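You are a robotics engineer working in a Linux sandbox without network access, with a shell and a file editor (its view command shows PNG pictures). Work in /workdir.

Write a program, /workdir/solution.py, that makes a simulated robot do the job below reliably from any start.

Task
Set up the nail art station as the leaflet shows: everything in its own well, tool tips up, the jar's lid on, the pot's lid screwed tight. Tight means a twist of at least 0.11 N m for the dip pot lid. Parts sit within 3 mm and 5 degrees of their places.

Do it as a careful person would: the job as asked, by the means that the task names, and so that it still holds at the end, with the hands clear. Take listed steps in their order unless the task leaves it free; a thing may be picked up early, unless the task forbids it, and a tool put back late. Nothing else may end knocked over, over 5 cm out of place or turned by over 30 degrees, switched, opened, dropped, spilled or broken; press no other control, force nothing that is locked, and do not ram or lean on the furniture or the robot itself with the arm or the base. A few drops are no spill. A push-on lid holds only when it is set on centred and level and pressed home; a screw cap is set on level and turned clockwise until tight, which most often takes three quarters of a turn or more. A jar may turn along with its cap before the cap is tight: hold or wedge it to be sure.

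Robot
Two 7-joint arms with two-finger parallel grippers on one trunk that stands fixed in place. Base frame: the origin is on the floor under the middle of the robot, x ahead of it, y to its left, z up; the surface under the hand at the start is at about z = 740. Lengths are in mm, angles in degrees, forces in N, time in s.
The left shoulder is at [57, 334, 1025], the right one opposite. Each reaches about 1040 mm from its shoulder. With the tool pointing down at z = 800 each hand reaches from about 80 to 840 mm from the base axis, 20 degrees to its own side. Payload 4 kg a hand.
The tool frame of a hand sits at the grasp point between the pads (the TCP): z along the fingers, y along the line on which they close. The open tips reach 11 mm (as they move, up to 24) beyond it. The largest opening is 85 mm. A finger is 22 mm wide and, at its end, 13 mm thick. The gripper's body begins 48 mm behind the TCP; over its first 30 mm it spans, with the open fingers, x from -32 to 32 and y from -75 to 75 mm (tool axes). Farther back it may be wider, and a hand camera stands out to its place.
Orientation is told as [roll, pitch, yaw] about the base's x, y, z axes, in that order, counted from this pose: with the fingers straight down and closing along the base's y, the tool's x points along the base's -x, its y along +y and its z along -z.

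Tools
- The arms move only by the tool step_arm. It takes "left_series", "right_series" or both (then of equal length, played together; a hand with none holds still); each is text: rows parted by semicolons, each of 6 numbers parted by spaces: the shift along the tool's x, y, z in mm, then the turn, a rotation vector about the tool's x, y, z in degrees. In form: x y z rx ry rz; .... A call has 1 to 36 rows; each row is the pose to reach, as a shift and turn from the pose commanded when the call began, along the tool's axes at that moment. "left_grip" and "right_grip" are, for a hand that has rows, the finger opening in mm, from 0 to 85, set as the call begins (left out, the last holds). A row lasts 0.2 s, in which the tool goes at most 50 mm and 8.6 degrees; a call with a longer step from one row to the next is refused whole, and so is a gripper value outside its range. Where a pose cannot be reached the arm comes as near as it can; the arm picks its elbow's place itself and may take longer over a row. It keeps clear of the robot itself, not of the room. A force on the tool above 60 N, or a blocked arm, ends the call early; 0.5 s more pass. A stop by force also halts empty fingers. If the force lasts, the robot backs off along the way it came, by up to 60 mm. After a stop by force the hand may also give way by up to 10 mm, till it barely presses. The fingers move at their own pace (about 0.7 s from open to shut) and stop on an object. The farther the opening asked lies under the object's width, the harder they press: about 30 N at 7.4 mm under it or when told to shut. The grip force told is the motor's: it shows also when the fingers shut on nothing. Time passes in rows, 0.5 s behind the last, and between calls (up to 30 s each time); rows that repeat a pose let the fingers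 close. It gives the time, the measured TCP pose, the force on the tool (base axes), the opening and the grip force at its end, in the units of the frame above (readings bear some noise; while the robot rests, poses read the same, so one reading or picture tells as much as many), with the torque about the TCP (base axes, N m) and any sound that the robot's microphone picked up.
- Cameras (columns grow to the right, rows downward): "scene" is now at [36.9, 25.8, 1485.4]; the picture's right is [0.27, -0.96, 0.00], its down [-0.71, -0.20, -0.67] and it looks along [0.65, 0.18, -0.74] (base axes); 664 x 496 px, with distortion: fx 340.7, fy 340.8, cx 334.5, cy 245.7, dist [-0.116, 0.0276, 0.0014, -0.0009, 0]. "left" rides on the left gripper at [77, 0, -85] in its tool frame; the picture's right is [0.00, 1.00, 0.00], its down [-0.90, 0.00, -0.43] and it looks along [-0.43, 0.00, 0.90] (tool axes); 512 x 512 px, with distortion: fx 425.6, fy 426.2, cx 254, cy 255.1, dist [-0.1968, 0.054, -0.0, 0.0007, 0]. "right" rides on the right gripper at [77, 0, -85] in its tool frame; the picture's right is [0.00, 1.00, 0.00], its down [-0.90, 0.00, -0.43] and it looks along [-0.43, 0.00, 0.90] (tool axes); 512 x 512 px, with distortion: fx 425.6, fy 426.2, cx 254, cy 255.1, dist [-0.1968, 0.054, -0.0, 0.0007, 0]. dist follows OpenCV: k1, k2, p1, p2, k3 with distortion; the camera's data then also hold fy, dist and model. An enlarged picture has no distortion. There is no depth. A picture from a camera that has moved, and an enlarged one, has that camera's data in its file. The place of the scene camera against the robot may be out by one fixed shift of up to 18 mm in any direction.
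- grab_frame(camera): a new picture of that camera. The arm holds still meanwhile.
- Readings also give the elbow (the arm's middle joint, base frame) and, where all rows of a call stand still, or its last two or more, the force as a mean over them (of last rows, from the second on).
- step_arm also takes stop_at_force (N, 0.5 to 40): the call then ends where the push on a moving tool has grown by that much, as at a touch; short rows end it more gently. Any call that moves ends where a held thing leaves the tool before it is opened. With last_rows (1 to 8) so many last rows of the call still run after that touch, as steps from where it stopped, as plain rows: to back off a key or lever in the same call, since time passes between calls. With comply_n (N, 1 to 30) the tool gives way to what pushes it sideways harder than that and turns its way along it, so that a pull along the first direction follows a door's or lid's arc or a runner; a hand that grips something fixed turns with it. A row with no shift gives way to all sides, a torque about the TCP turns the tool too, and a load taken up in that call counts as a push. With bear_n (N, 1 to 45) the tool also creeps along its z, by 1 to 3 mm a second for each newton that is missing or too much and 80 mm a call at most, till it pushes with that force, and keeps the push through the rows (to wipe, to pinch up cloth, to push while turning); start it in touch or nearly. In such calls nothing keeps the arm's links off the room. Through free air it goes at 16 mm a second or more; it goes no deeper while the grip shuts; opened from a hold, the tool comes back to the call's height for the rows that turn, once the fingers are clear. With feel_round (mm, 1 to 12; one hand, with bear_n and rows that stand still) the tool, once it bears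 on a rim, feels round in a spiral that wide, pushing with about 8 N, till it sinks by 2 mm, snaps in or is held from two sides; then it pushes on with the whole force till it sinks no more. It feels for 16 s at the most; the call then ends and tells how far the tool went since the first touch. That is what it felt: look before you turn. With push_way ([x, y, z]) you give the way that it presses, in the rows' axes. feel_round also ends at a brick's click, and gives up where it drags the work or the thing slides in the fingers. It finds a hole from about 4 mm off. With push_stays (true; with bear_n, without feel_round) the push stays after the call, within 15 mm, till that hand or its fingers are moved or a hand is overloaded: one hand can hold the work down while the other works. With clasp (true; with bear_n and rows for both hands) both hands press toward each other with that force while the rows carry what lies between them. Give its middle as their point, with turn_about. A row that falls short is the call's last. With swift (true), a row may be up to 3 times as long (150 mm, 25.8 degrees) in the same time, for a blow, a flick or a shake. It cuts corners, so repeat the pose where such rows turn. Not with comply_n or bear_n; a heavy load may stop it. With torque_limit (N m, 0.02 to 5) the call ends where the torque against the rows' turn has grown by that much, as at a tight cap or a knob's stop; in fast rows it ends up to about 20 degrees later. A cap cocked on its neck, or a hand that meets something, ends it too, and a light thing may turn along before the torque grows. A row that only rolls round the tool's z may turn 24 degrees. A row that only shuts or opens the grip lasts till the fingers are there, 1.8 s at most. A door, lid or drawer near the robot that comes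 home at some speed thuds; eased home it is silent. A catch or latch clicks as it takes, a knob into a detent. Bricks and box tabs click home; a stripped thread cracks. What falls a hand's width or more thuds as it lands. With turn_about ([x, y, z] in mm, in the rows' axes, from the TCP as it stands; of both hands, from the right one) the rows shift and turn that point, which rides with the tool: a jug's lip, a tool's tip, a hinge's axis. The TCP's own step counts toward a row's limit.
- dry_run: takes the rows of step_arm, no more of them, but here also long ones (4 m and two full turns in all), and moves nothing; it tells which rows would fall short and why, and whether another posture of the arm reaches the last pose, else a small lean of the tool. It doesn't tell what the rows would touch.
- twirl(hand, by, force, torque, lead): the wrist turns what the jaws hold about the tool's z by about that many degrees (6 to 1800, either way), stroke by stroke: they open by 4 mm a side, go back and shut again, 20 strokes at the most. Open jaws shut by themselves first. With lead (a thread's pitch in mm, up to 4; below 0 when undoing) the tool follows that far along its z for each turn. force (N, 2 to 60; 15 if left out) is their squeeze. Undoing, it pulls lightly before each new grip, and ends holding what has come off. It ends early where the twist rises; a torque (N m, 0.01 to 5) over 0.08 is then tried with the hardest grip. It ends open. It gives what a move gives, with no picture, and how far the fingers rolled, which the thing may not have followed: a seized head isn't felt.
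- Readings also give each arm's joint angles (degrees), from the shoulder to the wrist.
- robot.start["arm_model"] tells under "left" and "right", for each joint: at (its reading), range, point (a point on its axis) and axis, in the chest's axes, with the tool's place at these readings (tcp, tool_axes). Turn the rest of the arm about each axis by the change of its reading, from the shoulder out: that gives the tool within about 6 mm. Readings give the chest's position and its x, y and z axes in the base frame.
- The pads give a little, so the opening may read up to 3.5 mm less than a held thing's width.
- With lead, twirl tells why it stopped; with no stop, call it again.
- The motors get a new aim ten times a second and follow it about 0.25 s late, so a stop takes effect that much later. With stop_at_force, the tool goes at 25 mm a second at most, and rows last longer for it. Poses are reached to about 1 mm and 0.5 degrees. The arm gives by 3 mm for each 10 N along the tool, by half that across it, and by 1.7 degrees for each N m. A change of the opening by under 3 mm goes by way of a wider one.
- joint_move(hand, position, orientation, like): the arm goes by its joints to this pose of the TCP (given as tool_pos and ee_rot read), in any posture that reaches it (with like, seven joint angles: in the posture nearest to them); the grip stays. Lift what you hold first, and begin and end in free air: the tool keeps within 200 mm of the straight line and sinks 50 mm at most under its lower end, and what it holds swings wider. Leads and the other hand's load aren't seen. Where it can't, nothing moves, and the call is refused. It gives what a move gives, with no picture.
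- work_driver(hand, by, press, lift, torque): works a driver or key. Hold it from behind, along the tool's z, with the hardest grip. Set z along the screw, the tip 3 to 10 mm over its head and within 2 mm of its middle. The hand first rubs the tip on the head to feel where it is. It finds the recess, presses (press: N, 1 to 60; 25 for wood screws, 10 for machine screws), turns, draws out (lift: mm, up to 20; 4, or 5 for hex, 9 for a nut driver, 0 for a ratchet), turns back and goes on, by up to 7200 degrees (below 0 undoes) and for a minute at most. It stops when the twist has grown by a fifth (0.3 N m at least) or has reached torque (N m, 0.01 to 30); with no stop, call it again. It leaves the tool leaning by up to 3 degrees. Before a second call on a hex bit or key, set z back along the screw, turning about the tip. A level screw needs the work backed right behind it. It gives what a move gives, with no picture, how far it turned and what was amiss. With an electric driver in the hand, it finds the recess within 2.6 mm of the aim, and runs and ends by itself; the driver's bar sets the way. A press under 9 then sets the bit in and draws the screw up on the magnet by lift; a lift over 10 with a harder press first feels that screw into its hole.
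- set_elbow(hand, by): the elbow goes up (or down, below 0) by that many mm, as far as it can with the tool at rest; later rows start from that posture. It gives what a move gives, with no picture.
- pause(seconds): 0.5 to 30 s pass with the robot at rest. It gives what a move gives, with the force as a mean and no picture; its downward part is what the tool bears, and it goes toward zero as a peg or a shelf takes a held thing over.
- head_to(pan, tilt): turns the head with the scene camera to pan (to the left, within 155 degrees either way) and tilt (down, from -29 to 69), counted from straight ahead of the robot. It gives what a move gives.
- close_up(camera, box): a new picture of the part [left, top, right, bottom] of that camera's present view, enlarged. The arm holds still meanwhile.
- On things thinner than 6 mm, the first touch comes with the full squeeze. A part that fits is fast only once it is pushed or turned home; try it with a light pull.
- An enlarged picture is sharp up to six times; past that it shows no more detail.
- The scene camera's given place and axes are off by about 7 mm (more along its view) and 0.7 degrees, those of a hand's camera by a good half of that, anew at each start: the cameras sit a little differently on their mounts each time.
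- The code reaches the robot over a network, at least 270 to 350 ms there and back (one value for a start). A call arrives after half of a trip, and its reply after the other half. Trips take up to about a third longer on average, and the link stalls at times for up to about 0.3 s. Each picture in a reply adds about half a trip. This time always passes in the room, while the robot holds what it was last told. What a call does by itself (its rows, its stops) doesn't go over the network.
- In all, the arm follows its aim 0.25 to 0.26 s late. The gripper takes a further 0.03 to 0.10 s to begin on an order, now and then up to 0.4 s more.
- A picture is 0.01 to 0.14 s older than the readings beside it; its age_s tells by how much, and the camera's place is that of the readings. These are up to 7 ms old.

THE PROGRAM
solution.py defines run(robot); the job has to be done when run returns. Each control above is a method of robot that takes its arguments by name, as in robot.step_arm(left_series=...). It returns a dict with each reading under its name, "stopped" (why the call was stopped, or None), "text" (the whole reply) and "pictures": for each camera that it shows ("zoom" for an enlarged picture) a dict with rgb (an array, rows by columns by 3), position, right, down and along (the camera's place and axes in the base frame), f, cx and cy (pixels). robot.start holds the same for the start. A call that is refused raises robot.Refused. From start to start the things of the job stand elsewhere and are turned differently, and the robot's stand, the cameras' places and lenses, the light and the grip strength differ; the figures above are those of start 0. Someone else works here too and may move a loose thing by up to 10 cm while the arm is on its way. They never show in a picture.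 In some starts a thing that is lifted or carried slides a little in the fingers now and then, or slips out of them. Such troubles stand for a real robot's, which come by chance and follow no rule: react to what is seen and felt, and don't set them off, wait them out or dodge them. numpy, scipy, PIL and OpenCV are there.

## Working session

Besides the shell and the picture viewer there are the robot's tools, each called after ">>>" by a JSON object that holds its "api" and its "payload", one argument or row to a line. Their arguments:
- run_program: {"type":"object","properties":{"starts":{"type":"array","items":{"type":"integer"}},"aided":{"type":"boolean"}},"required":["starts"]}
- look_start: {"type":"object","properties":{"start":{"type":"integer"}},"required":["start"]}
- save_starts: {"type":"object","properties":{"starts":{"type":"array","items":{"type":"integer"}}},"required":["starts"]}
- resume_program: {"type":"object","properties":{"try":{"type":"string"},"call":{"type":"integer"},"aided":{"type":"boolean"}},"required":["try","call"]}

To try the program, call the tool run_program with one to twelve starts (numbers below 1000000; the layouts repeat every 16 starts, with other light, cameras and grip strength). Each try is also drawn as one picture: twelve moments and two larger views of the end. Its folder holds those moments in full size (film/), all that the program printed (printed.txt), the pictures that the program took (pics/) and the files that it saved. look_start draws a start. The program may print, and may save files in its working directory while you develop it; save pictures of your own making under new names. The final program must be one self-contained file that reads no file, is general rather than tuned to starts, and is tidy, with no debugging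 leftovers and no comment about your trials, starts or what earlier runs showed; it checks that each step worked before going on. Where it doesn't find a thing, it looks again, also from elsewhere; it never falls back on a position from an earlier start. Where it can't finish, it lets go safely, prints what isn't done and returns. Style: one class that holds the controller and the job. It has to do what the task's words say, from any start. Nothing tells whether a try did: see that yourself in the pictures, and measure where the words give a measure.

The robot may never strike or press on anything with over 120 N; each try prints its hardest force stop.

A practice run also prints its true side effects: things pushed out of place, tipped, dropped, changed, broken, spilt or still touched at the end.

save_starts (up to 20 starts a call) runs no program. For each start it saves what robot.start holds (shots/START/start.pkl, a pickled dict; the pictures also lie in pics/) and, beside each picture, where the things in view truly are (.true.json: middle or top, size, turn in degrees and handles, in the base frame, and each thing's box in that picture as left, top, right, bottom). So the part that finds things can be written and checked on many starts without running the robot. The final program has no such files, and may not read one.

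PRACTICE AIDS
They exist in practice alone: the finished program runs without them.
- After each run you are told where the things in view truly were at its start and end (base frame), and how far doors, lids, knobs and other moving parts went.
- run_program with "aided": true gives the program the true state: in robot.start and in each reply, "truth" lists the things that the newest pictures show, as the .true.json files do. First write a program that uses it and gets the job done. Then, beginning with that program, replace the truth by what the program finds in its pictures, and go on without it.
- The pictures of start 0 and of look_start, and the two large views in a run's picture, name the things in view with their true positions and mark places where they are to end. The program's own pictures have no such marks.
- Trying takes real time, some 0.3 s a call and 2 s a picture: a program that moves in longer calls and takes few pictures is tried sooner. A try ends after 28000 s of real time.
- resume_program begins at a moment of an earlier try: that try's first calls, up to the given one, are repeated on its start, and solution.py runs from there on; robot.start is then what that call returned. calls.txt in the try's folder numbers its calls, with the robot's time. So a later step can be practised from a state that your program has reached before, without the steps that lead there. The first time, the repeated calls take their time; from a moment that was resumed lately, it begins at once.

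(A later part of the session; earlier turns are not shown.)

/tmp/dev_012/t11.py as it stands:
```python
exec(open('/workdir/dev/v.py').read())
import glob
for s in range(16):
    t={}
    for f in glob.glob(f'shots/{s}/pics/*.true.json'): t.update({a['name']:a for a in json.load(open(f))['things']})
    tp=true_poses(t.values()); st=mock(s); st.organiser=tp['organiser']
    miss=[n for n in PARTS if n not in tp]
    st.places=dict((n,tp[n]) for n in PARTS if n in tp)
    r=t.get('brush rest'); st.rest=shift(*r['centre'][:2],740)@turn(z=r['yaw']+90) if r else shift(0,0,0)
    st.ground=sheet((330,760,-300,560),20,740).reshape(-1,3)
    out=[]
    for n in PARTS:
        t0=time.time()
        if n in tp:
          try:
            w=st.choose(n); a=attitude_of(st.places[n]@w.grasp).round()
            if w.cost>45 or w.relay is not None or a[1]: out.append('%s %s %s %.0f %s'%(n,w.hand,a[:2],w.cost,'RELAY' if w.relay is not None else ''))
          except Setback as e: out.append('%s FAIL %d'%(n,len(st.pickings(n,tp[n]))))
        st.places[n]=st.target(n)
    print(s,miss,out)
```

```bash
cd /workdir/dev && sed -n 481,1100p p5_robot.py
```

```text
        def fit_from(first, spread, reach):
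            return refine([view], model, lambda u: tool @ pads @ step(first + u) @ inv(pads) @ inside,
                          spread, reach, blockers)

        give = 0.3 if name in TOOLS else 3.0        # the pads clamp a tool all along their length
        fit = fit_from(np.zeros(6), [0.8, 0.5, 0.8, 0.3, max(give / 2, 0.3), 1], 2.0)
        slides = [(out, 0) for out in (0, 5, 10, 15)]
        if name not in TOOLS:
            slides += [(2, 9), (2, -9)]
        for enough in (1.0, 0.5):
            if fit.support < enough:
                slid = max((fit_from(np.array([0, 0, out, 0, swing, 0]), [give, 0.5, 3, 0.3, give * 1.6, 1], 3.0)
                            for out, swing in slides), key=lambda fit: fit.support)
                fit = slid if slid.support > fit.support + 0.12 else fit
            slides = product((0, 7, 14, 21, 28), (0,) if name in TOOLS else range(-40, 41, 10))
        if fit.support > 0.35:
            self.held[hand] = name, inv(tool) @ fit.pose, width
        return angle_between(inside[:3, 2], self.held[hand][1][:3, 2])

    # ------------------------------------------------------------------------------ planning

    def cost_of(self, hand, pose, width, points, clear=3.0):
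        """How awkward and cramped a pose near the desk is, and the way up from it."""
        shoulder = self.shoulders[hand]
        cost = strain(shoulder, pose) + 0.3 * strain(shoulder, shift(z=85) @ pose)
        if cost == np.inf:
            return cost
        room = gap(self.bodies(width), pose, points)
        return cost + 3 * max(14 - room, 0) if room > clear else np.inf

    def drawn_back(self, pose, grasp, width):
        """A grasp on a part at this pose, drawn back to keep the fingertips off what is under it, and by how much."""
        tips = apply(pose @ grasp, np.vstack([pad.corners for pad in self.bodies(width)[:2]]))
        room = min(tips[:, 2].min() - self.desk, gap(ORGANISER.solids, self.organiser, tips))
        back = max(1.5 - room, 0) / abs((pose @ grasp)[2, 2])
        return grasp @ shift(z=-back), back

    def settings(self, hand, name, grasp, target, points, known=None):
        """The cheapest way to set a part down with this grasp: its cost, and the part's turn."""
        known = {} if known is None else known
        options = []
        for by in range(0, 360, self.models[name].period or 15):
            pose = target @ turn(z=by) @ grasp
            key = (hand, *np.round(pose[:3].ravel(), 2))
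            if key not in known:
                known[key] = self.cost_of(hand, pose, self.models[name].width + 10, points, clear=1.0)
            options.append((known[key], by))
        return min(options)

    def pickings(self, name, pose, anyhow=False):
        """The ways to pick a part up at this pose, the cheapest first; with anyhow, those that only free it."""
        model, points, ways = self.models[name], self.obstacles(name), []
        if anyhow:
            grips = list(product(range(-135, 136, 15), model.holds))
        else:
            grips = [(lean, model.holds[0] if abs(lean) > STEEP else None) for lean in range(-165, 166, 15)
                     if abs(lean) > STEEP or name not in TOOLS or tilt_of(pose) < 80]
        for yaw, (lean, hold) in product(range(0, 360, 90 if model.square else 15), grips):
            ideal, width = grasp_on(name, yaw, lean, hold), hold[1] if hold else model.width
            slant, roll = 180 - tilt_of(pose @ ideal), abs((pose @ ideal)[2, 1])
            if slant > 52 or roll > (0.72 if model.square or anyhow else 0.14) or (hold and abs(lean) < 45):
                continue
            grasp, back = self.drawn_back(pose, ideal, width)
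            goal = pose @ grasp
            for hand in SIDES:
                if back > 6.5 or strain(self.shoulders[hand], self.lookout(goal)) == np.inf:
                    continue
                cost, more = min((self.cost_of(hand, goal, width + more, points, more / 7) + extra, more)
                                 for more, extra in ((20, 0), (8, 30), (5, 60)))
                change = vector_of(inv(self.tool(hand)) @ goal)
                cost += slant * (2 if hold else 1) + back + norm(change[3:]) / 40 + norm(change[:3]) / 150
                cost += 40 * sum(norm(vector_of(inv(snag) @ goal)) < 12 for snag in self.snags)
                passed = bool(hold) and not anyhow
                if passed:
                    cost += strain(self.shoulders[hand], self.meeting(hand, inv(grasp)))
                if cost < np.inf:
                    ways.append(SimpleNamespace(hand=hand, lean=lean, ideal=ideal, grasp=grasp, back=back, cost=cost,
                                                width=width, opening=width + more, passed=passed, direct=False))
        return sorted(ways, key=lambda way: way.cost)

    def plan(self, name, pose, slack=45.0):
        """The best way to take a part from this pose to its place without setting it down, or None.

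        Picking it up that way may cost more than the easiest way by slack.
        """
        if name not in TOOLS and tilt_of(pose) > 3:
            return None
        target, points, known, best = self.target(name), self.obstacles(name), {}, None
        ways = self.pickings(name, pose)
        for way in [way for way in ways if way.cost < ways[0].cost + slack]:
            if best and way.cost > best.cost:
                break
            if way.passed:
                way.cost += self.settings(OTHER[way.hand], name, grasp_on(name, 0), target, points, known)[0]
            elif name in LIDS and (way.lean or way.back):
                continue
            else:
                way.cost += self.settings(way.hand, name, way.grasp, target, points, known)[0]
            if way.cost < (best.cost if best else np.inf):
                best, way.direct = way, True
        return best

    def choose(self, name):
        """How to pick a part up: for its place if that can be done, and else to set it down somewhere better."""
        pose = self.places[name]
        slack = np.inf if name in self.relayed else 45.0
        way = self.plan(name, pose, slack)
        ways = [way] if way else self.pickings(name, pose) or self.pickings(name, pose, anyhow=True)
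        if not ways:
            self.lose(name, pose)
            self.mirages.append((name, pose))
            raise Setback("no hand can get hold of it")
        return ways[0]

    def free_spots(self, name, upright):
        """Spots with room for a part, well apart, and the roomiest near the middle first.

        An upright part may also stand on the flat stretch of the organiser round the tools' holes.
        """
        levels, points, rated = [self.shelf], self.obstacles(), []
        if upright:
            levels.append(apply(self.organiser, [(60, 40, TOP), (100, 40, TOP)]))
        for spots in levels:
            above = points[points[:, 2] > spots[:, 2].max(initial=0) + 2]
            room = cKDTree(above[:, :2]).query(spots[:, :2])[0] - (70 if name in TOOLS else self.models[name].radius + 18)
            rated += [(4 * min(spare, 30) - norm(spot[:2] - [440, 0]), spot) for spot, spare in zip(spots, room) if spare > 0]
        chosen = []
        for _, spot in sorted(rated, key=lambda pair: -pair[0]):
            if len(chosen) < 40 and all(norm(spot - other) > 25 for other in chosen):
                chosen.append(spot)
        return chosen

    def restings(self, hand):
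        """Poses on the desk in which a hand can leave what it holds: upright if it may, and a tool on its side."""
        name, inside, width = self.held[hand]
        model, points = self.models[name], self.obstacles()
        tilts = {lean: tilt_of(hand_pose([0, 0, 0], 0, lean) @ inside) for lean in range(-70, STEEP + 6)}
        for wanted in (90,) if name in TOOLS else (0, 90, 180) if model.height > 40 else (0, 180):
            lean = min(tilts, key=lambda lean: abs(tilts[lean] - wanted))
            if abs(tilts[lean] - wanted) > (25 if name in TOOLS else 6):
                continue
            for spot in self.free_spots(name, wanted == 0):
                options = []
                for yaw in range(0, 360, 30):
                    pose = hand_pose([0, 0, 0], yaw, lean) @ inside
                    pose = levelled(pose) if abs(tilts[lean] - wanted) < 6 else pose
                    corners = apply(pose, model.corners)
                    pose = shift(*(spot - [*corners[:, :2].mean(0), corners[:, 2].min()])) @ pose
                    options.append((self.cost_of(hand, pose @ inv(inside), width + 20, points, clear=1.0), pose))
                options.sort(key=lambda option: option[0])
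                yield from (pose for cost, pose in options[:3 if model.square or wanted else 1] if cost < 70)

    # ------------------------------------------------------------------------------ handling

    def lookout(self, pose):
        """The pose from which a hand looks at what it is about to grip, or has let go of."""
        return pose @ shift(z=-100)

    def pick(self, name):
        """Finds a part, grips it, and tells how."""
        if name not in self.places:
            self.seek(name)
        model, way = self.models[name], self.choose(name)
        self.snags.append(self.places[name] @ way.grasp)
        self.reach_out(way.hand, self.lookout(self.snags[-1]), way.opening)
        view = self.look(way.hand)
        self.sight(view, name)
        self.sight_neighbours(view, name)
        self.read_turn(view, name)
        self.snags.pop()
        way = self.choose(name)
        hand, goal = way.hand, self.places[name] @ way.grasp
        self.snags.append(goal)
        clear = shift(z=apply(inv(way.grasp), model.corners)[:, 2].min() - fingertip(way.width) - 14)
        self.reach_out(hand, self.lookout(goal), way.opening)
        self.settle(hand, goal @ clear, within=2.0)
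        if self.sight(self.look(hand), name) > 5:
            raise Setback("it was moved")
        goal = self.places[name] @ self.drawn_back(self.places[name], way.ideal, way.width)[0]
        self.settle(hand, goal @ clear, within=1.5)
        if self.feel(hand, goal, force=5, pace=5):
            raise Setback("the fingers met something on their way")
        fit = refine_level([self.look(hand)], model, self.places[name], self.blockers(name), reach=2.5)
        if fit.support < 0.35:
            raise Setback("it is not between the fingers")
        self.close(hand, name, fit.pose, way.width)
        self.snags.pop()
        return way

    def close(self, hand, name, pose, width):
        """Shuts the fingers on a part at this pose; they centre it between them."""
        self.grip(hand, 0)
        if not -4.5 < self.width(hand) - width < 3:
            raise Setback("the fingers did not close on it properly")
        inside = inv(self.tool(hand)) @ pose
        gripped = apply(inside, [0, 0, apply(inv(inside), [0, 0, fingertip(width) - 8])[2]])
        aligned = turn(*np.degrees(np.cross(inside[:3, 2], inside[:3, 2] * [1, 0, 1])))
        inside = shift(*gripped * [1, 0, 1]) @ aligned @ shift(*-gripped) @ inside
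        self.held[hand] = name, inside, self.width(hand)
        self.places.pop(name, None)

    def release(self, hand):
        """Opens the fingers as far as there is room, and draws them back."""
        self.places[self.held[hand][0]] = self.load(hand)
        name, _, width = self.held.pop(hand)
        points = self.obstacles(name)
        more = next((by for by in (24, 17) if gap(self.bodies(width + by), self.tool(hand), points) > 4), 10)
        self.grip(hand, width + more)
        self.withdraw(hand)

    def withdraw(self, hand):
        self.move(hand, self.lookout(self.tool(hand)), pace=25)

    def set_down(self, hand, pose):
        """Sets a held part down on the desk."""
        self.reach_out(hand, shift(z=25) @ pose @ inv(self.held[hand][1]))
        self.sight_load(hand, self.look(hand))
        goal = pose @ inv(self.held[hand][1])
        self.settle(hand, shift(z=20) @ goal, within=3.0)
        if not (self.feel(hand, shift(z=5) @ goal, force=3, pace=5)
                or self.feel(hand, shift(z=-12) @ goal, force=2.5, pace=1)):
            self.shelf = self.shelf[norm(self.shelf - pose[:3, 3], axis=1) > 80]
            raise Setback("there is nothing under it")
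        self.release(hand)

    def put_aside(self, hand):
        """Sets a held part down on a free spot, from which it can go on to its place if there is one."""
        name, poses = self.held[hand][0], list(islice(self.restings(hand), 90))
        if not poses:
            raise Setback("there is no room to set it down")
        pose = next((pose for pose in poses if self.plan(name, pose)), poses[0])
        self.set_down(hand, pose)
        self.relayed.add(name)
        self.places[name] = pose
        if abs(wrap(tilt_of(pose), 90)) > 6:
            self.lose(name, pose)

    def let_go(self, hand):
        """Lowers a held part onto whatever is under it and leaves it there."""
        name = self.held[hand][0]
        drop = apply(self.load(hand), self.models[name].corners)[:, 2].min() - self.desk + 10
        if not self.feel(hand, shift(z=-drop) @ self.tool(hand), force=3, pace=4):
            raise Setback("there is nothing under it")
        self.release(hand)
        self.lose(name, self.places[name])

    def meeting(self, giver, inside, most=90):
        """The pose in which a hand holds a part out to the other; the two lean alike, or this one by so much at most."""
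        side, way, lean = SIDES[giver], np.sign(inside[0, 2]), (180 - tilt_of(inside)) / 2
        return hand_pose([450, 70 * side, self.desk + 225], 90 * side * way, -min(lean, most) * way)

    def hand_over(self, giver):
        """Passes a part that is held round its waist to the other hand, which takes it by its upper end.

        The two hands close at right angles, so that between them they centre it both ways.
        """
        name, inside, _ = self.held[giver]
        taker, model = OTHER[giver], self.models[name]
        self.reach_out(giver, self.meeting(giver, inside, most=46))
        self.settle(giver, self.meeting(giver, inside), within=3.0)
        self.sight_load(giver, self.look(giver))
        pose = self.load(giver)
        across = bearing(np.cross(self.tool(giver)[:3, 1], pose[:3, 2]) @ pose[:3, :3])
        goal = min((pose @ grasp_on(name, across + yaw) for yaw in (90, -90)),
                   key=lambda goal: strain(self.shoulders[taker], goal))
        self.travel(taker, goal @ shift(z=model.tips - model.height - 50), grip=min(model.width + 26, 72))
        self.settle(taker, goal @ shift(z=model.tips - model.height - 10), within=1.5)
        if self.feel(taker, goal, force=5, pace=5):
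            raise Setback("the hands met")
        self.settle(taker, goal, within=0.9)
        self.close(taker, name, self.load(giver), model.width)
        del self.held[giver]
        self.grip(giver, girth(model) + 24)
        self.move(giver, self.tool(giver) @ shift(z=-80), pace=25)
        self.park(giver)
        return taker

    def follow(self, organiser):
        """Takes note of the organiser's new pose; what stands in it has gone along."""
        for name in self.seated & set(self.places):
            self.places[name] = organiser @ inv(self.organiser) @ self.places[name]
        self.organiser = organiser

    def line_up(self, hand, rim):
        """Holds a part over its place and looks at both; gives the part's pose in that place."""
        name = self.held[hand][0]
        for _ in range(3):
            cost, by = self.settings(hand, name, inv(self.held[hand][1]), self.target(name), self.obstacles())
            if cost == np.inf:
                raise Setback("it cannot be set in its place as it is held")
            over = shift(z=rim + (65 if name in LIDS else 45)) @ self.target(name) @ turn(z=by)
            self.reach_out(hand, over @ inv(self.held[hand][1]))
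            view = self.look(hand)
            if self.sight_load(hand, view) > 5:
                raise Setback("it has swung in the fingers")
            try:
                self.follow(self.sight_organiser(view))
            except Setback:
                self.resurvey()
                continue
            if norm((self.target(name) - self.load(hand))[:2, 3]) < 12:
                if name in LIDS:
                    self.sight_vessel(view, LIDS[name][0])
                return self.target(name) @ turn(z=by)
        raise Setback("it could not be lined up with its place")

    def sight_vessel(self, view, name):
        fit = polish([view], self.models[name], self.places[name], self.blockers(name), 2.5, rise=0.5)
        if fit.support < 0.4:
            self.lose(name, self.places[name])
            raise Setback(f"the {name} was not seen")
        self.places[name] = fit.pose

    def lower(self, hand, place, rim, seat):
        """Lowers a held part gently until it touches; tells how far over its place it is then."""
        goal = place @ inv(self.held[hand][1])
        if self.load(hand)[2, 3] - place[2, 3] > rim + 12:
            self.settle(hand, shift(z=rim + 30) @ goal, within=4.0)
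            if self.feel(hand, shift(z=rim + 3) @ goal, force=4, pace=5):
                return self.load(hand)[2, 3] - place[2, 3]
        self.settle(hand, shift(z=rim + 3) @ goal, within=0.7)
        heights = [rim + 2]
        while heights[-1] > seat - 4:
            heights.append(heights[-1] - (3.5 if seat + 5 < heights[-1] < rim - 3 else 0.8))
        start = shift(z=goal[2, 3] - self.tool(hand)[2, 3]) @ self.tool(hand)
        self.play(hand, [shift(z=height) @ start for height in heights], stop_at_force=2.5)
        return self.load(hand)[2, 3] - place[2, 3]

    def insert(self, hand, rim, seat=0.0):
        """Finds a held part's way in: over its place, it rests at seat when it is in, and at rim if not."""
        for reach, count in ((0, 2), (1.2, 4), (2.2, 7), (1.2, 4)):
            place = self.line_up(hand, rim)
            for index in range(count + 1):
                nudge = apply(turn(z=360 * index / count), [reach * (index > 0), 0, 0])
                height = self.lower(hand, shift(*nudge) @ place, rim, seat)
                if height < (rim + seat) / 2:
                    return height
                if height > rim + 2:
                    name, inside, width = self.held[hand]
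                    slid = inv(self.tool(hand)) @ shift(z=rim - height) @ self.load(hand)
                    self.held[hand] = name, slid, width
        raise Setback("it did not go in")

    def press(self, hand, force):
        """Pushes a held part down until it bears with this force."""
        self.feel(hand, shift(z=-20) @ self.tool(hand), force=force, pace=1.2)

    def screw(self, hand):
        """Sets the pot's lid on its thread and turns it until the twist is well over what counts as tight."""
        self.insert(hand, rim=8.4, seat=4.6)
        self.play(hand, [self.tool(hand)] * 5, bear_n=6)
        self.places["pot lid"] = self.load(hand)
        del self.held[hand]
        stopped = self.call("twirl", hand=hand, by=1000, force=30, torque=TIGHT, lead=PITCH)
        rolled = self.readings["fingers rolled"]
        tight = "torque asked for" in (stopped or "") and rolled > 250
        if tight:
            self.models["pot"] = CLOSED_POT
            self.seated.add("pot lid")
            del self.places["pot lid"]
        else:
            self.call("twirl", hand=hand, by=-min(rolled + 90, 720), force=40, lead=-PITCH)
        self.grip(hand, self.models["pot lid"].width + 22)
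        self.withdraw(hand)
        if not tight:
            raise Setback("it did not screw down tight")

    # ------------------------------------------------------------------------------- the job

    def in_place(self, views, name):
        """Whether the pictures show a part in its place, however it is turned."""
        model, target = self.models[name], self.target(name)
        yaw, blockers = bearing((inv(target) @ self.places[name])[:, 0]), self.blockers(name)
        fit = max((refine_level(views, model, target @ turn(z=yaw + by), blockers, reach=3, rise=0.5)
                   for by in ((0, -6, 6) if model.square else (0,))), key=lambda fit: fit.support)
        if fit.support > 0.4 and norm((fit.pose - target)[:2, 3]) < 3:
            self.places[name] = fit.pose
            return True
        return False

    def askew(self, name, pose):
        """By how much a part at this pose is turned from how the leaflet shows it."""
        period = self.models[name].period
        return wrap(bearing((inv(self.target(name)) @ pose)[:, 0]), period) if period else 0.0

    def check(self, hand, name):
        """Looks whether a part sits in its place."""
        view = self.look(hand)
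        self.follow(self.sight_organiser(view))
        if not self.in_place([view], name):
            self.seated.discard(name)
            raise Setback(f"the {name} does not sit in its place")
        self.seated.add(name)
        self.read_turn(view, name)

    def inspect(self):
        """Looks the whole station over from several sides, and takes note of what does not sit in its place."""
        middle = apply(self.organiser, [0, 0, TOP])
        hand, views = "left" if middle[1] > 0 else "right", []
        for view in self.views_round(hand, middle, ((-100, 310, 130), (0, 320, 110), (100, 310, 130), (180, 330, 60))):
            try:
                view.pose = self.organiser @ inv(self.sight_organiser(view)) @ view.pose
            except Setback:
                self.resurvey()
                raise
            views.append(view)
        if not views:
            raise Setback("the station cannot be looked over")
        for name in PARTS:
            shown = name in self.seated and name in self.places and not (name == "jar" and "jar lid" in self.seated)
            if shown and not self.in_place(views, name) and not any(self.in_place([view], name) for view in views):
                self.lose(name, self.places[name])

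    def true_up(self, name):
        """Turns a part in its well so that it faces as in the leaflet."""
        hand = self.pick(name).hand
        turned = self.load(hand) @ turn(z=-self.askew(name, self.load(hand)))
        self.move(hand, turned @ inv(self.held[hand][1]))
        self.release(hand)
        self.check(hand, name)

    def put_away(self, name):
        """Takes a part from where it is to its place."""
        way = self.pick(name)
        hand = way.hand
        if way.passed and (way.direct or name not in TOOLS):
            hand = self.hand_over(hand)
        if not way.direct:
            self.put_aside(hand)
            return
        if name == "pot lid":
            self.screw(hand)
            self.check(hand, "pot")
            return
        height = self.insert(hand, 7 if name in LIDS else WELLS[name][3])
        if name == "jar lid" or height > 2:
            self.press(hand, 20 if name == "jar lid" else 9)
        self.release(hand)
        self.check(hand, name)

    def recover(self):
        """Frees the hands after a setback: what they hold is set down, and they go up."""
        for hand in list(self.held):
            if self.slipped(hand):
                self.lose(self.held[hand][0], self.load(hand))
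                del self.held[hand]
        together = norm((self.tool("left") - self.tool("right"))[:3, 3]) < 150
        for hand in SIDES:
            if hand not in self.held and (together or self.tool(hand)[2, 3] < self.desk + 120):
                self.grip(hand, self.width(hand) + 12)
                self.withdraw(hand)
        for hand in list(self.held):
            with suppress(Setback):
                self.put_aside(hand)
            if hand in self.held:
                self.let_go(hand)
        for hand in filter(self.twisted, SIDES):
            self.park(hand)

    def attempt(self, action, *arguments):
        """Tries a step once, with free hands; tells whether it worked."""
        try:
            self.recover()
            action(*arguments)
            return True
        except Setback as setback:
            self.report(arguments, setback)
            return False

    def report(self, arguments, setback):
        print(*arguments, setback)

    def undone(self):
        """The parts that are not yet as the leaflet shows them, in its order."""
        return [name for name in PARTS
                if name not in self.seated or name in self.places and abs(self.askew(name, self.places[name])) > 2.5]

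    def work(self):
        """Puts the parts away in the leaflet's order, until a last look finds nothing that can be bettered."""
        tries, inspected = dict.fromkeys([*PARTS, "inspection"], 0), False
        while True:
            ready = [name for name in self.undone()
                     if tries[name] < TRIES and (name not in LIDS or LIDS[name][0] in self.seated)]
            if ready:
                tries[ready[0]] += 1
                self.attempt(self.true_up if ready[0] in self.seated else self.put_away, ready[0])
                inspected = False
            elif inspected or tries["inspection"] == TRIES:
                return
            else:
                tries["inspection"] += 1
                inspected = self.attempt(self.inspect)

    def run(self):
        if any(self.attempt(self.get_ready) for _ in range(3)):
            self.work()
        for hand in SIDES:
            any(self.attempt(self.park, hand) for _ in range(3))
        print("not done:", self.undone())


def run(robot):
    Station(robot).run()
```

```bash
cd /workdir/dev && cat tail.py t11.py res.py drop.py build.sh
```

```text
# ---- development only
import time, pickle, traceback, os
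NAMES={'wipes jar':'jar','dip pot':'pot','wipes jar lid':'jar lid','dip pot lid':'pot lid','mixing saucer':'saucer','cocoa polish bottle':'cocoa','jade polish bottle':'jade','ivory polish bottle':'ivory','amber polish bottle':'amber','flat brush':'flat brush','striping brush':'striping brush','marbling tool':'marbling tool','desk organiser':'organiser'}
def _f(v):
    if isinstance(v,np.ndarray) and v.shape==(4,4): return str(np.round(v[:3,3],1).tolist())+'@%.1f'%bearing(v[:,0] if v[2,2]>.7 else v[:,2])+('' if v[2,2]>.9999 else '/%.1f'%np.degrees(np.arccos(np.clip(v[2,2],-1,1))))
    if isinstance(v,np.ndarray): return str(np.round(v,1).tolist())
    if isinstance(v,(float,np.floating)): return '%.2f'%v
    return str(v)
class Spy:
    def __init__(s,robot): s._r=robot; s.start=robot.start; s.Refused=robot.Refused; s.n=0; s.truth={}; s.on=None
    def __getattr__(s,k):
        f=getattr(s._r,k)
        def g(**a):
            s.n+=1; r=f(**a)
            for t in r.get('truth') or []:
                if t['name'] in NAMES: s.truth[NAMES[t['name']]]=t
            if s.on: s.on(k,a,r)
            return r
        return g
class Dev(Station):
    limit=8
    def __init__(s,robot):
        s.out=open('trace.txt','w'); s.t0=time.time(); s.snaps=[]
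        super().__init__(Spy(robot)); s.robot.on=s.on; s.moves=[]
    def on(s,k,a,r):
        if k in('grab_frame','close_up'): return
        h=a.get('hand') or ('left' if 'left_series' in a else 'right')
        o={x:y for x,y in a.items() if 'series' not in x}
        n=len(a.get(h+'_series','').split(';'))
        s.moves.append((s.robot.n,k,h,a,{x:y for x,y in r.items() if x not in('truth','pictures')}))
        s.out.write('   . %d t%.0f %s %s n%d %s -> %s %s w%.1f F%s M%s j%s %s\n'%(s.robot.n,r.get('t',0),k[:4],h[0],n,o or '',r[h+'_tool_pos'],r[h+'_ee_rot'],r[h+'_width'],r[h+'_contact_force'],r[h+'_moment'],np.round(r[h+'_joint angles']).astype(int).tolist(),(r.get('stopped') or '')[:110]))
        if k=='twirl': s.note('twirl',r.get('fingers rolled'),r['stopped'])
        for x in r:
            if 'sound' in x or 'heard' in x: s.note('SOUND',x,r[x])
    def note(s,*w,**k):
        s.out.write('%d t%.0f r%.0f '%(s.robot.n,s.readings.get('t',0),time.time()-s.t0)+' '.join([_f(x) for x in w]+['%s=%s'%(a,_f(b)) for a,b in k.items()])+'\n'); s.out.flush()
        if w and w[0]=='SETBACK':
            s.sb=getattr(s,'sb',0)+1
            if s.sb<5 and 'dropped' not in w: print(s.robot.n,*[x[:70] for x in w[1:-1]])
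            if s.sb>s.limit: raise RuntimeError('too many')
    def err(s,name,pose):
        t=s.robot.truth.get(name)
        if not t or pose is None: return ''
        m=ORGANISER if name=='organiser' else PARTS[name]
        return 'err'+_f(apply(pose,[0,0,t['size'][2]/2])-t['centre'])+' true@%s/%s'%(t['yaw'],t['tilt'])
    def snap(s,views):
        s.snaps.append(dict(n=s.robot.n,views=[dict(pose=v.pose,blockers=[(b.corners,p,m) for b,p,m in v.blockers]) for v in views],state=pickle.dumps({k:v for k,v in vars(s).items() if k in('readings','mounts','scene_error','desk','organiser','leaflets','rest','ground','places','held','models','seated','mirages','last_seen')}),truth=dict(s.robot.truth)))
    def look(s,hand):
        v=super().look(hand); s.snap([v]); return v
    def survey(s):
        v=super().survey(); s.snap(v); return v
    def calibrate(s,hand):
        super().calibrate(hand); s.note('mount',hand,vector_of(inv(MOUNT)@s.mounts[hand]),s.organiser,s.err('organiser',s.organiser))
    def find_leaflets(s,v):
        super().find_leaflets(v); s.note('leaflets',*s.leaflets)
    def find(s,views,name,*a,**k):
        f=super().find(views,name,*a,**k); s.note('find',name,f.score,f.support,f.pose,s.err(name,f.pose)); return f
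    def search_round(s,name,spot):
        r=super().search_round(name,spot); p=s.places.get(name); s.note('round',name,spot,r,p,s.err(name,p) or [s.robot.truth.get(name,{}).get(k) for k in('centre','tilt')]); return r
    def report(s,a,e): s.note('SETBACK',*a,str(e),'@'+'<'.join(f.name for f in traceback.extract_tb(e.__traceback__)[:0:-1]))
    def lower(s,hand,*a):
        h=super().lower(hand,*a); s.note('lower',s.held[hand][0],h,(s.load(hand)-a[0])[:2,3]); return h
    def in_place(s,views,name):
        r=super().in_place(views,name); p=s.places[name]; s.note('in place',name,r,refine_level(views,s.models[name],p,s.blockers(name),reach=2).support,(p-s.target(name))[:2,3],s.askew(name,p),s.err(name,p)); return r
    def close(s,hand,name,*a):
        super().close(hand,name,*a); s.note('closed',name,s.width(hand),s.err(name,s.load(hand)))
    def sight(s,views,name):
        d=super().sight(views,name); s.note('sight',name,d,s.places[name],s.err(name,s.places[name])); return d
    def sight_load(s,hand,view):
        a=s.held[hand][1]; r=super().sight_load(hand,view); n=s.held[hand][0]
        s.note('load',n,vector_of(s.held[hand][1])[:3]-a[:3,3],vector_of(s.held[hand][1]@inv(a))[3:],s.err(n,s.load(hand))); return r
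    def choose(s,name):
        w=super().choose(name); s.note('choose',name,w.hand,attitude_of(s.places[name]@w.grasp),cost=w.cost,lean=w.lean,back=w.back,more=w.opening-w.width,direct=w.direct); return w
    def follow(s,o):
        s.note('organiser',vector_of(inv(s.organiser)@o)); super().follow(o)
def run(robot):
    d=Dev(robot)
    try: d.run()
    except Exception: print(traceback.format_exc()[-300:] if 'too many' not in traceback.format_exc() else 'too many')
    d.out.close(); pickle.dump(d.snaps,open('snaps.pkl','wb')); pickle.dump(d.moves,open('moves.pkl','wb'))
exec(open('/workdir/dev/v.py').read())
import glob
for s in [int(a) for a in sys.argv[1:]] or range(16):
    t={}
    for f in glob.glob(f'/workdir/shots/{s}/pics/*.true.json'): t.update({a['name']:a for a in json.load(open(f))['things']})
    tp=true_poses(t.values()); st=mock(s); st.organiser=tp['organiser']
    miss=[n for n in PARTS if n not in tp]
    st.places=dict((n,tp[n]) for n in PARTS if n in tp)
    r=t.get('brush rest'); st.rest=shift(*r['centre'][:2],740)@turn(z=r['yaw']+90) if r else shift(0,0,0)
    l=t.get('station leaflet')
    if l: st.leaflets=[shift(*l['centre'][:2],740)@turn(z=l['yaw'])@shift(y=-67)]
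    g=sheet((250,860,-500,560),20,740).reshape(-1,3); o=apply(inv(st.organiser),g); st.ground=g[(abs(o[:,0])>175)|(abs(o[:,1])>105)]
    points=st.obstacles(); sides=ConvexHull(points[points[:,2]<746,:2]).equations
    st.shelf=st.ground[(st.ground[:,:2]@sides[:,:2].T+sides[:,2]).max(1)<-20]
    out=[]
    for n in PARTS:
        t0=time.time()
        if n in tp:
          try:
            w=st.choose(n); a=attitude_of(st.places[n]@w.grasp).round()
            if w.cost>45 or not w.direct or a[1]: out.append('%s %s %s %.0f'%(n,w.hand[0],a[:2],w.cost))
            if not w.direct:
                st.held[w.hand]=(n,inv(w.grasp),w.width); del st.places[n]
                for i,p in enumerate(islice(st.restings(w.hand),90)):
                    v=st.plan(n,p)
                    if v: out.append('via %d %s %s %.0f (%.0fs)'%(i,f_(p),v.hand[0],v.cost,time.time()-t0)); break
                else: out.append('NO RELAY')
                st.held={}
          except Setback as e: out.append('%s FAIL %d'%(n,len(st.pickings(n,tp[n]))))
        st.places[n]=st.target(n)
    print(s,miss,bool(l),out,flush=True)
# res.py RUN : setbacks and odd things in a run
import sys,glob,re,collections
for d in sorted(glob.glob('/workdir/runs/%s_start*'%sys.argv[1]),key=lambda d:int(d.split('start')[1])):
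    L=[l.rstrip() for l in open(d+'/trace.txt') if not l.startswith('   .')]
    print(d.split('/')[-1],L[-1].split()[:3])
    k=0
    for l in L:
        m=re.match(r'(\d+) \S+ \S+ (.*)',l)
        if not m: continue
        n,b=m.groups(); odd=False
        if b.startswith(('SETBACK','round','SOUND')): odd=True
        if b.startswith('load'):
            v=[abs(float(x)) for x in re.findall(r'-?\d+\.\d+',b.split('true')[0])]
            odd=max(v)>3.5
        if b.startswith('sight'): odd=float(re.findall(r' (\d+\.\d+) ',b)[0])>8
        if b.startswith('organiser'): odd=max(abs(float(x)) for x in re.findall(r'-?\d+\.\d+',b))>3
        if b.startswith('in place'): odd='False' in b or float(re.findall(r'(?:True|False) (\d\.\d+)',b)[0])<0.5
        if odd:
            k+=1
            if k<int(sys.argv[2]) if len(sys.argv)>2 else k<9: print('  ',n,b[:150])


# ---- development only: let go of each part once on the way, to practise finding it again
TRIES=5
class Drop(Dev):
    limit=45
    def __init__(s,robot):
        super().__init__(robot); s.rng=np.random.default_rng(int(abs(robot.start['left_tool_pos'][0]*1000))+SEED); s.dropped=set()
    def drop(s,hand,goal):
        name=s.held[hand][0]; s.dropped.add(name); a=s.tool(hand); u=min(s.rng.uniform(0.15,1.3),1)
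        mid=between(a,goal,20)[int(u*20)-1]
        low=apply(mid@s.held[hand][1],s.models[name].corners)[:,2].min()
        mid=shift(*s.rng.normal(0,6,2),max(s.desk+92-low,0))@mid
        mid=shift(*mid[:3,3])@turn(*s.rng.normal(0,TILT,2))@shift(*-mid[:3,3])@mid
        s.reach_out(hand,mid); pose=s.load(hand); w=s.held.pop(hand)[2]
        s.play(hand,[shift(*s.rng.normal(0,8,2))@mid,shift(z=20)@mid],grip=w+30); s.lose(name,pose)
        s.note('DROP',name,pose)
        raise Setback('dropped')
    def line_up(s,hand,rim):
        name=s.held[hand][0]
        if name not in s.dropped:
            cost,by=s.settings(hand,name,inv(s.held[hand][1]),s.target(name),s.obstacles())
            s.drop(hand,shift(z=rim+50)@s.target(name)@turn(z=by)@inv(s.held[hand][1]))
        return super().line_up(hand,rim)
    def hand_over(s,giver):
        name=s.held[giver][0]
        if name not in s.dropped and s.rng.random()<0.5:
            side=SIDES[giver]; way=np.sign(s.held[giver][1][0,2])
            s.drop(giver,hand_pose([450,70*side,s.desk+225],90*side*way,-45*way))
        return super().hand_over(giver)
SEED,TILT=0,7
def run(robot):
    d=Drop(robot)
    try: d.run()
    except Exception: print(traceback.format_exc()[-400:])
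    d.out.close(); pickle.dump(d.snaps,open('snaps.pkl','wb')); pickle.dump(d.moves,open('moves.pkl','wb'))
#!/bin/bash
cd /workdir
cat dev/p1_model.py dev/p2_parts.py dev/p3_vision.py dev/p4_hand.py dev/p5_robot.py > solution.py
[ "$1" = final ] || cat dev/tail.py >> solution.py
[ -n "$1" -a "$1" != final ] && cat "$1" >> solution.py
python3 -c "import ast;ast.parse(open('/workdir/solution.py').read())"
```

```bash
cd /workdir/dev && time python t11.py 0 8 14 && ./build.sh && python -m pyflakes ../solution.py | head
```

```text
0 [] False ['pot l [168.  15.] 44', 'jar lid l [150.  15.] 22', 'via 0 [579.0, -6.4, 774.0]@-135.0 l 18 (4s)', 'pot lid r [-149.    0.] 6', 'via 0 [579.0, -6.4, 774.0]@165.0 l 48 (4s)', 'amber r [-158.   15.] 21']
8 [] False ['jar l [ 39. -30.] 46', 'flat brush l [-175.    0.] 27', 'via 0 [387.9, -7.0, 743.9]@-60.0 r 26 (0s)', 'marbling tool r [  5. -15.] 58']
14 [] False ['pot l [153.  15.] 44', 'jar lid l [-170.   15.] 22', 'via 0 [638.0, 40.0, 774.0]@75.0 l 19 (2s)', 'pot lid r [-150.    0.] 8', 'via 0 [638.0, 40.0, 774.0]@120.0 l 49 (3s)', 'saucer r [-32.   0.] 53', 'ivory r [168.  15.] 28', 'flat brush l [-178.    0.] 24', 'via 0 [517.0, -77.9, 743.9]@-30.0 r 27 (0s)', 'striping brush l [-178.    0.] 29', 'via 0 [516.1, -77.3, 743.9]@-30.0 r 25 (0s)', 'marbling tool l [-178.    0.] 15', 'via 0 [516.7, -77.7, 743.9]@-30.0 r 37 (0s)']
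real	0m36.464s
user	0m36.401s
sys	0m0.192s
python3.13: No module named pyflakes
```

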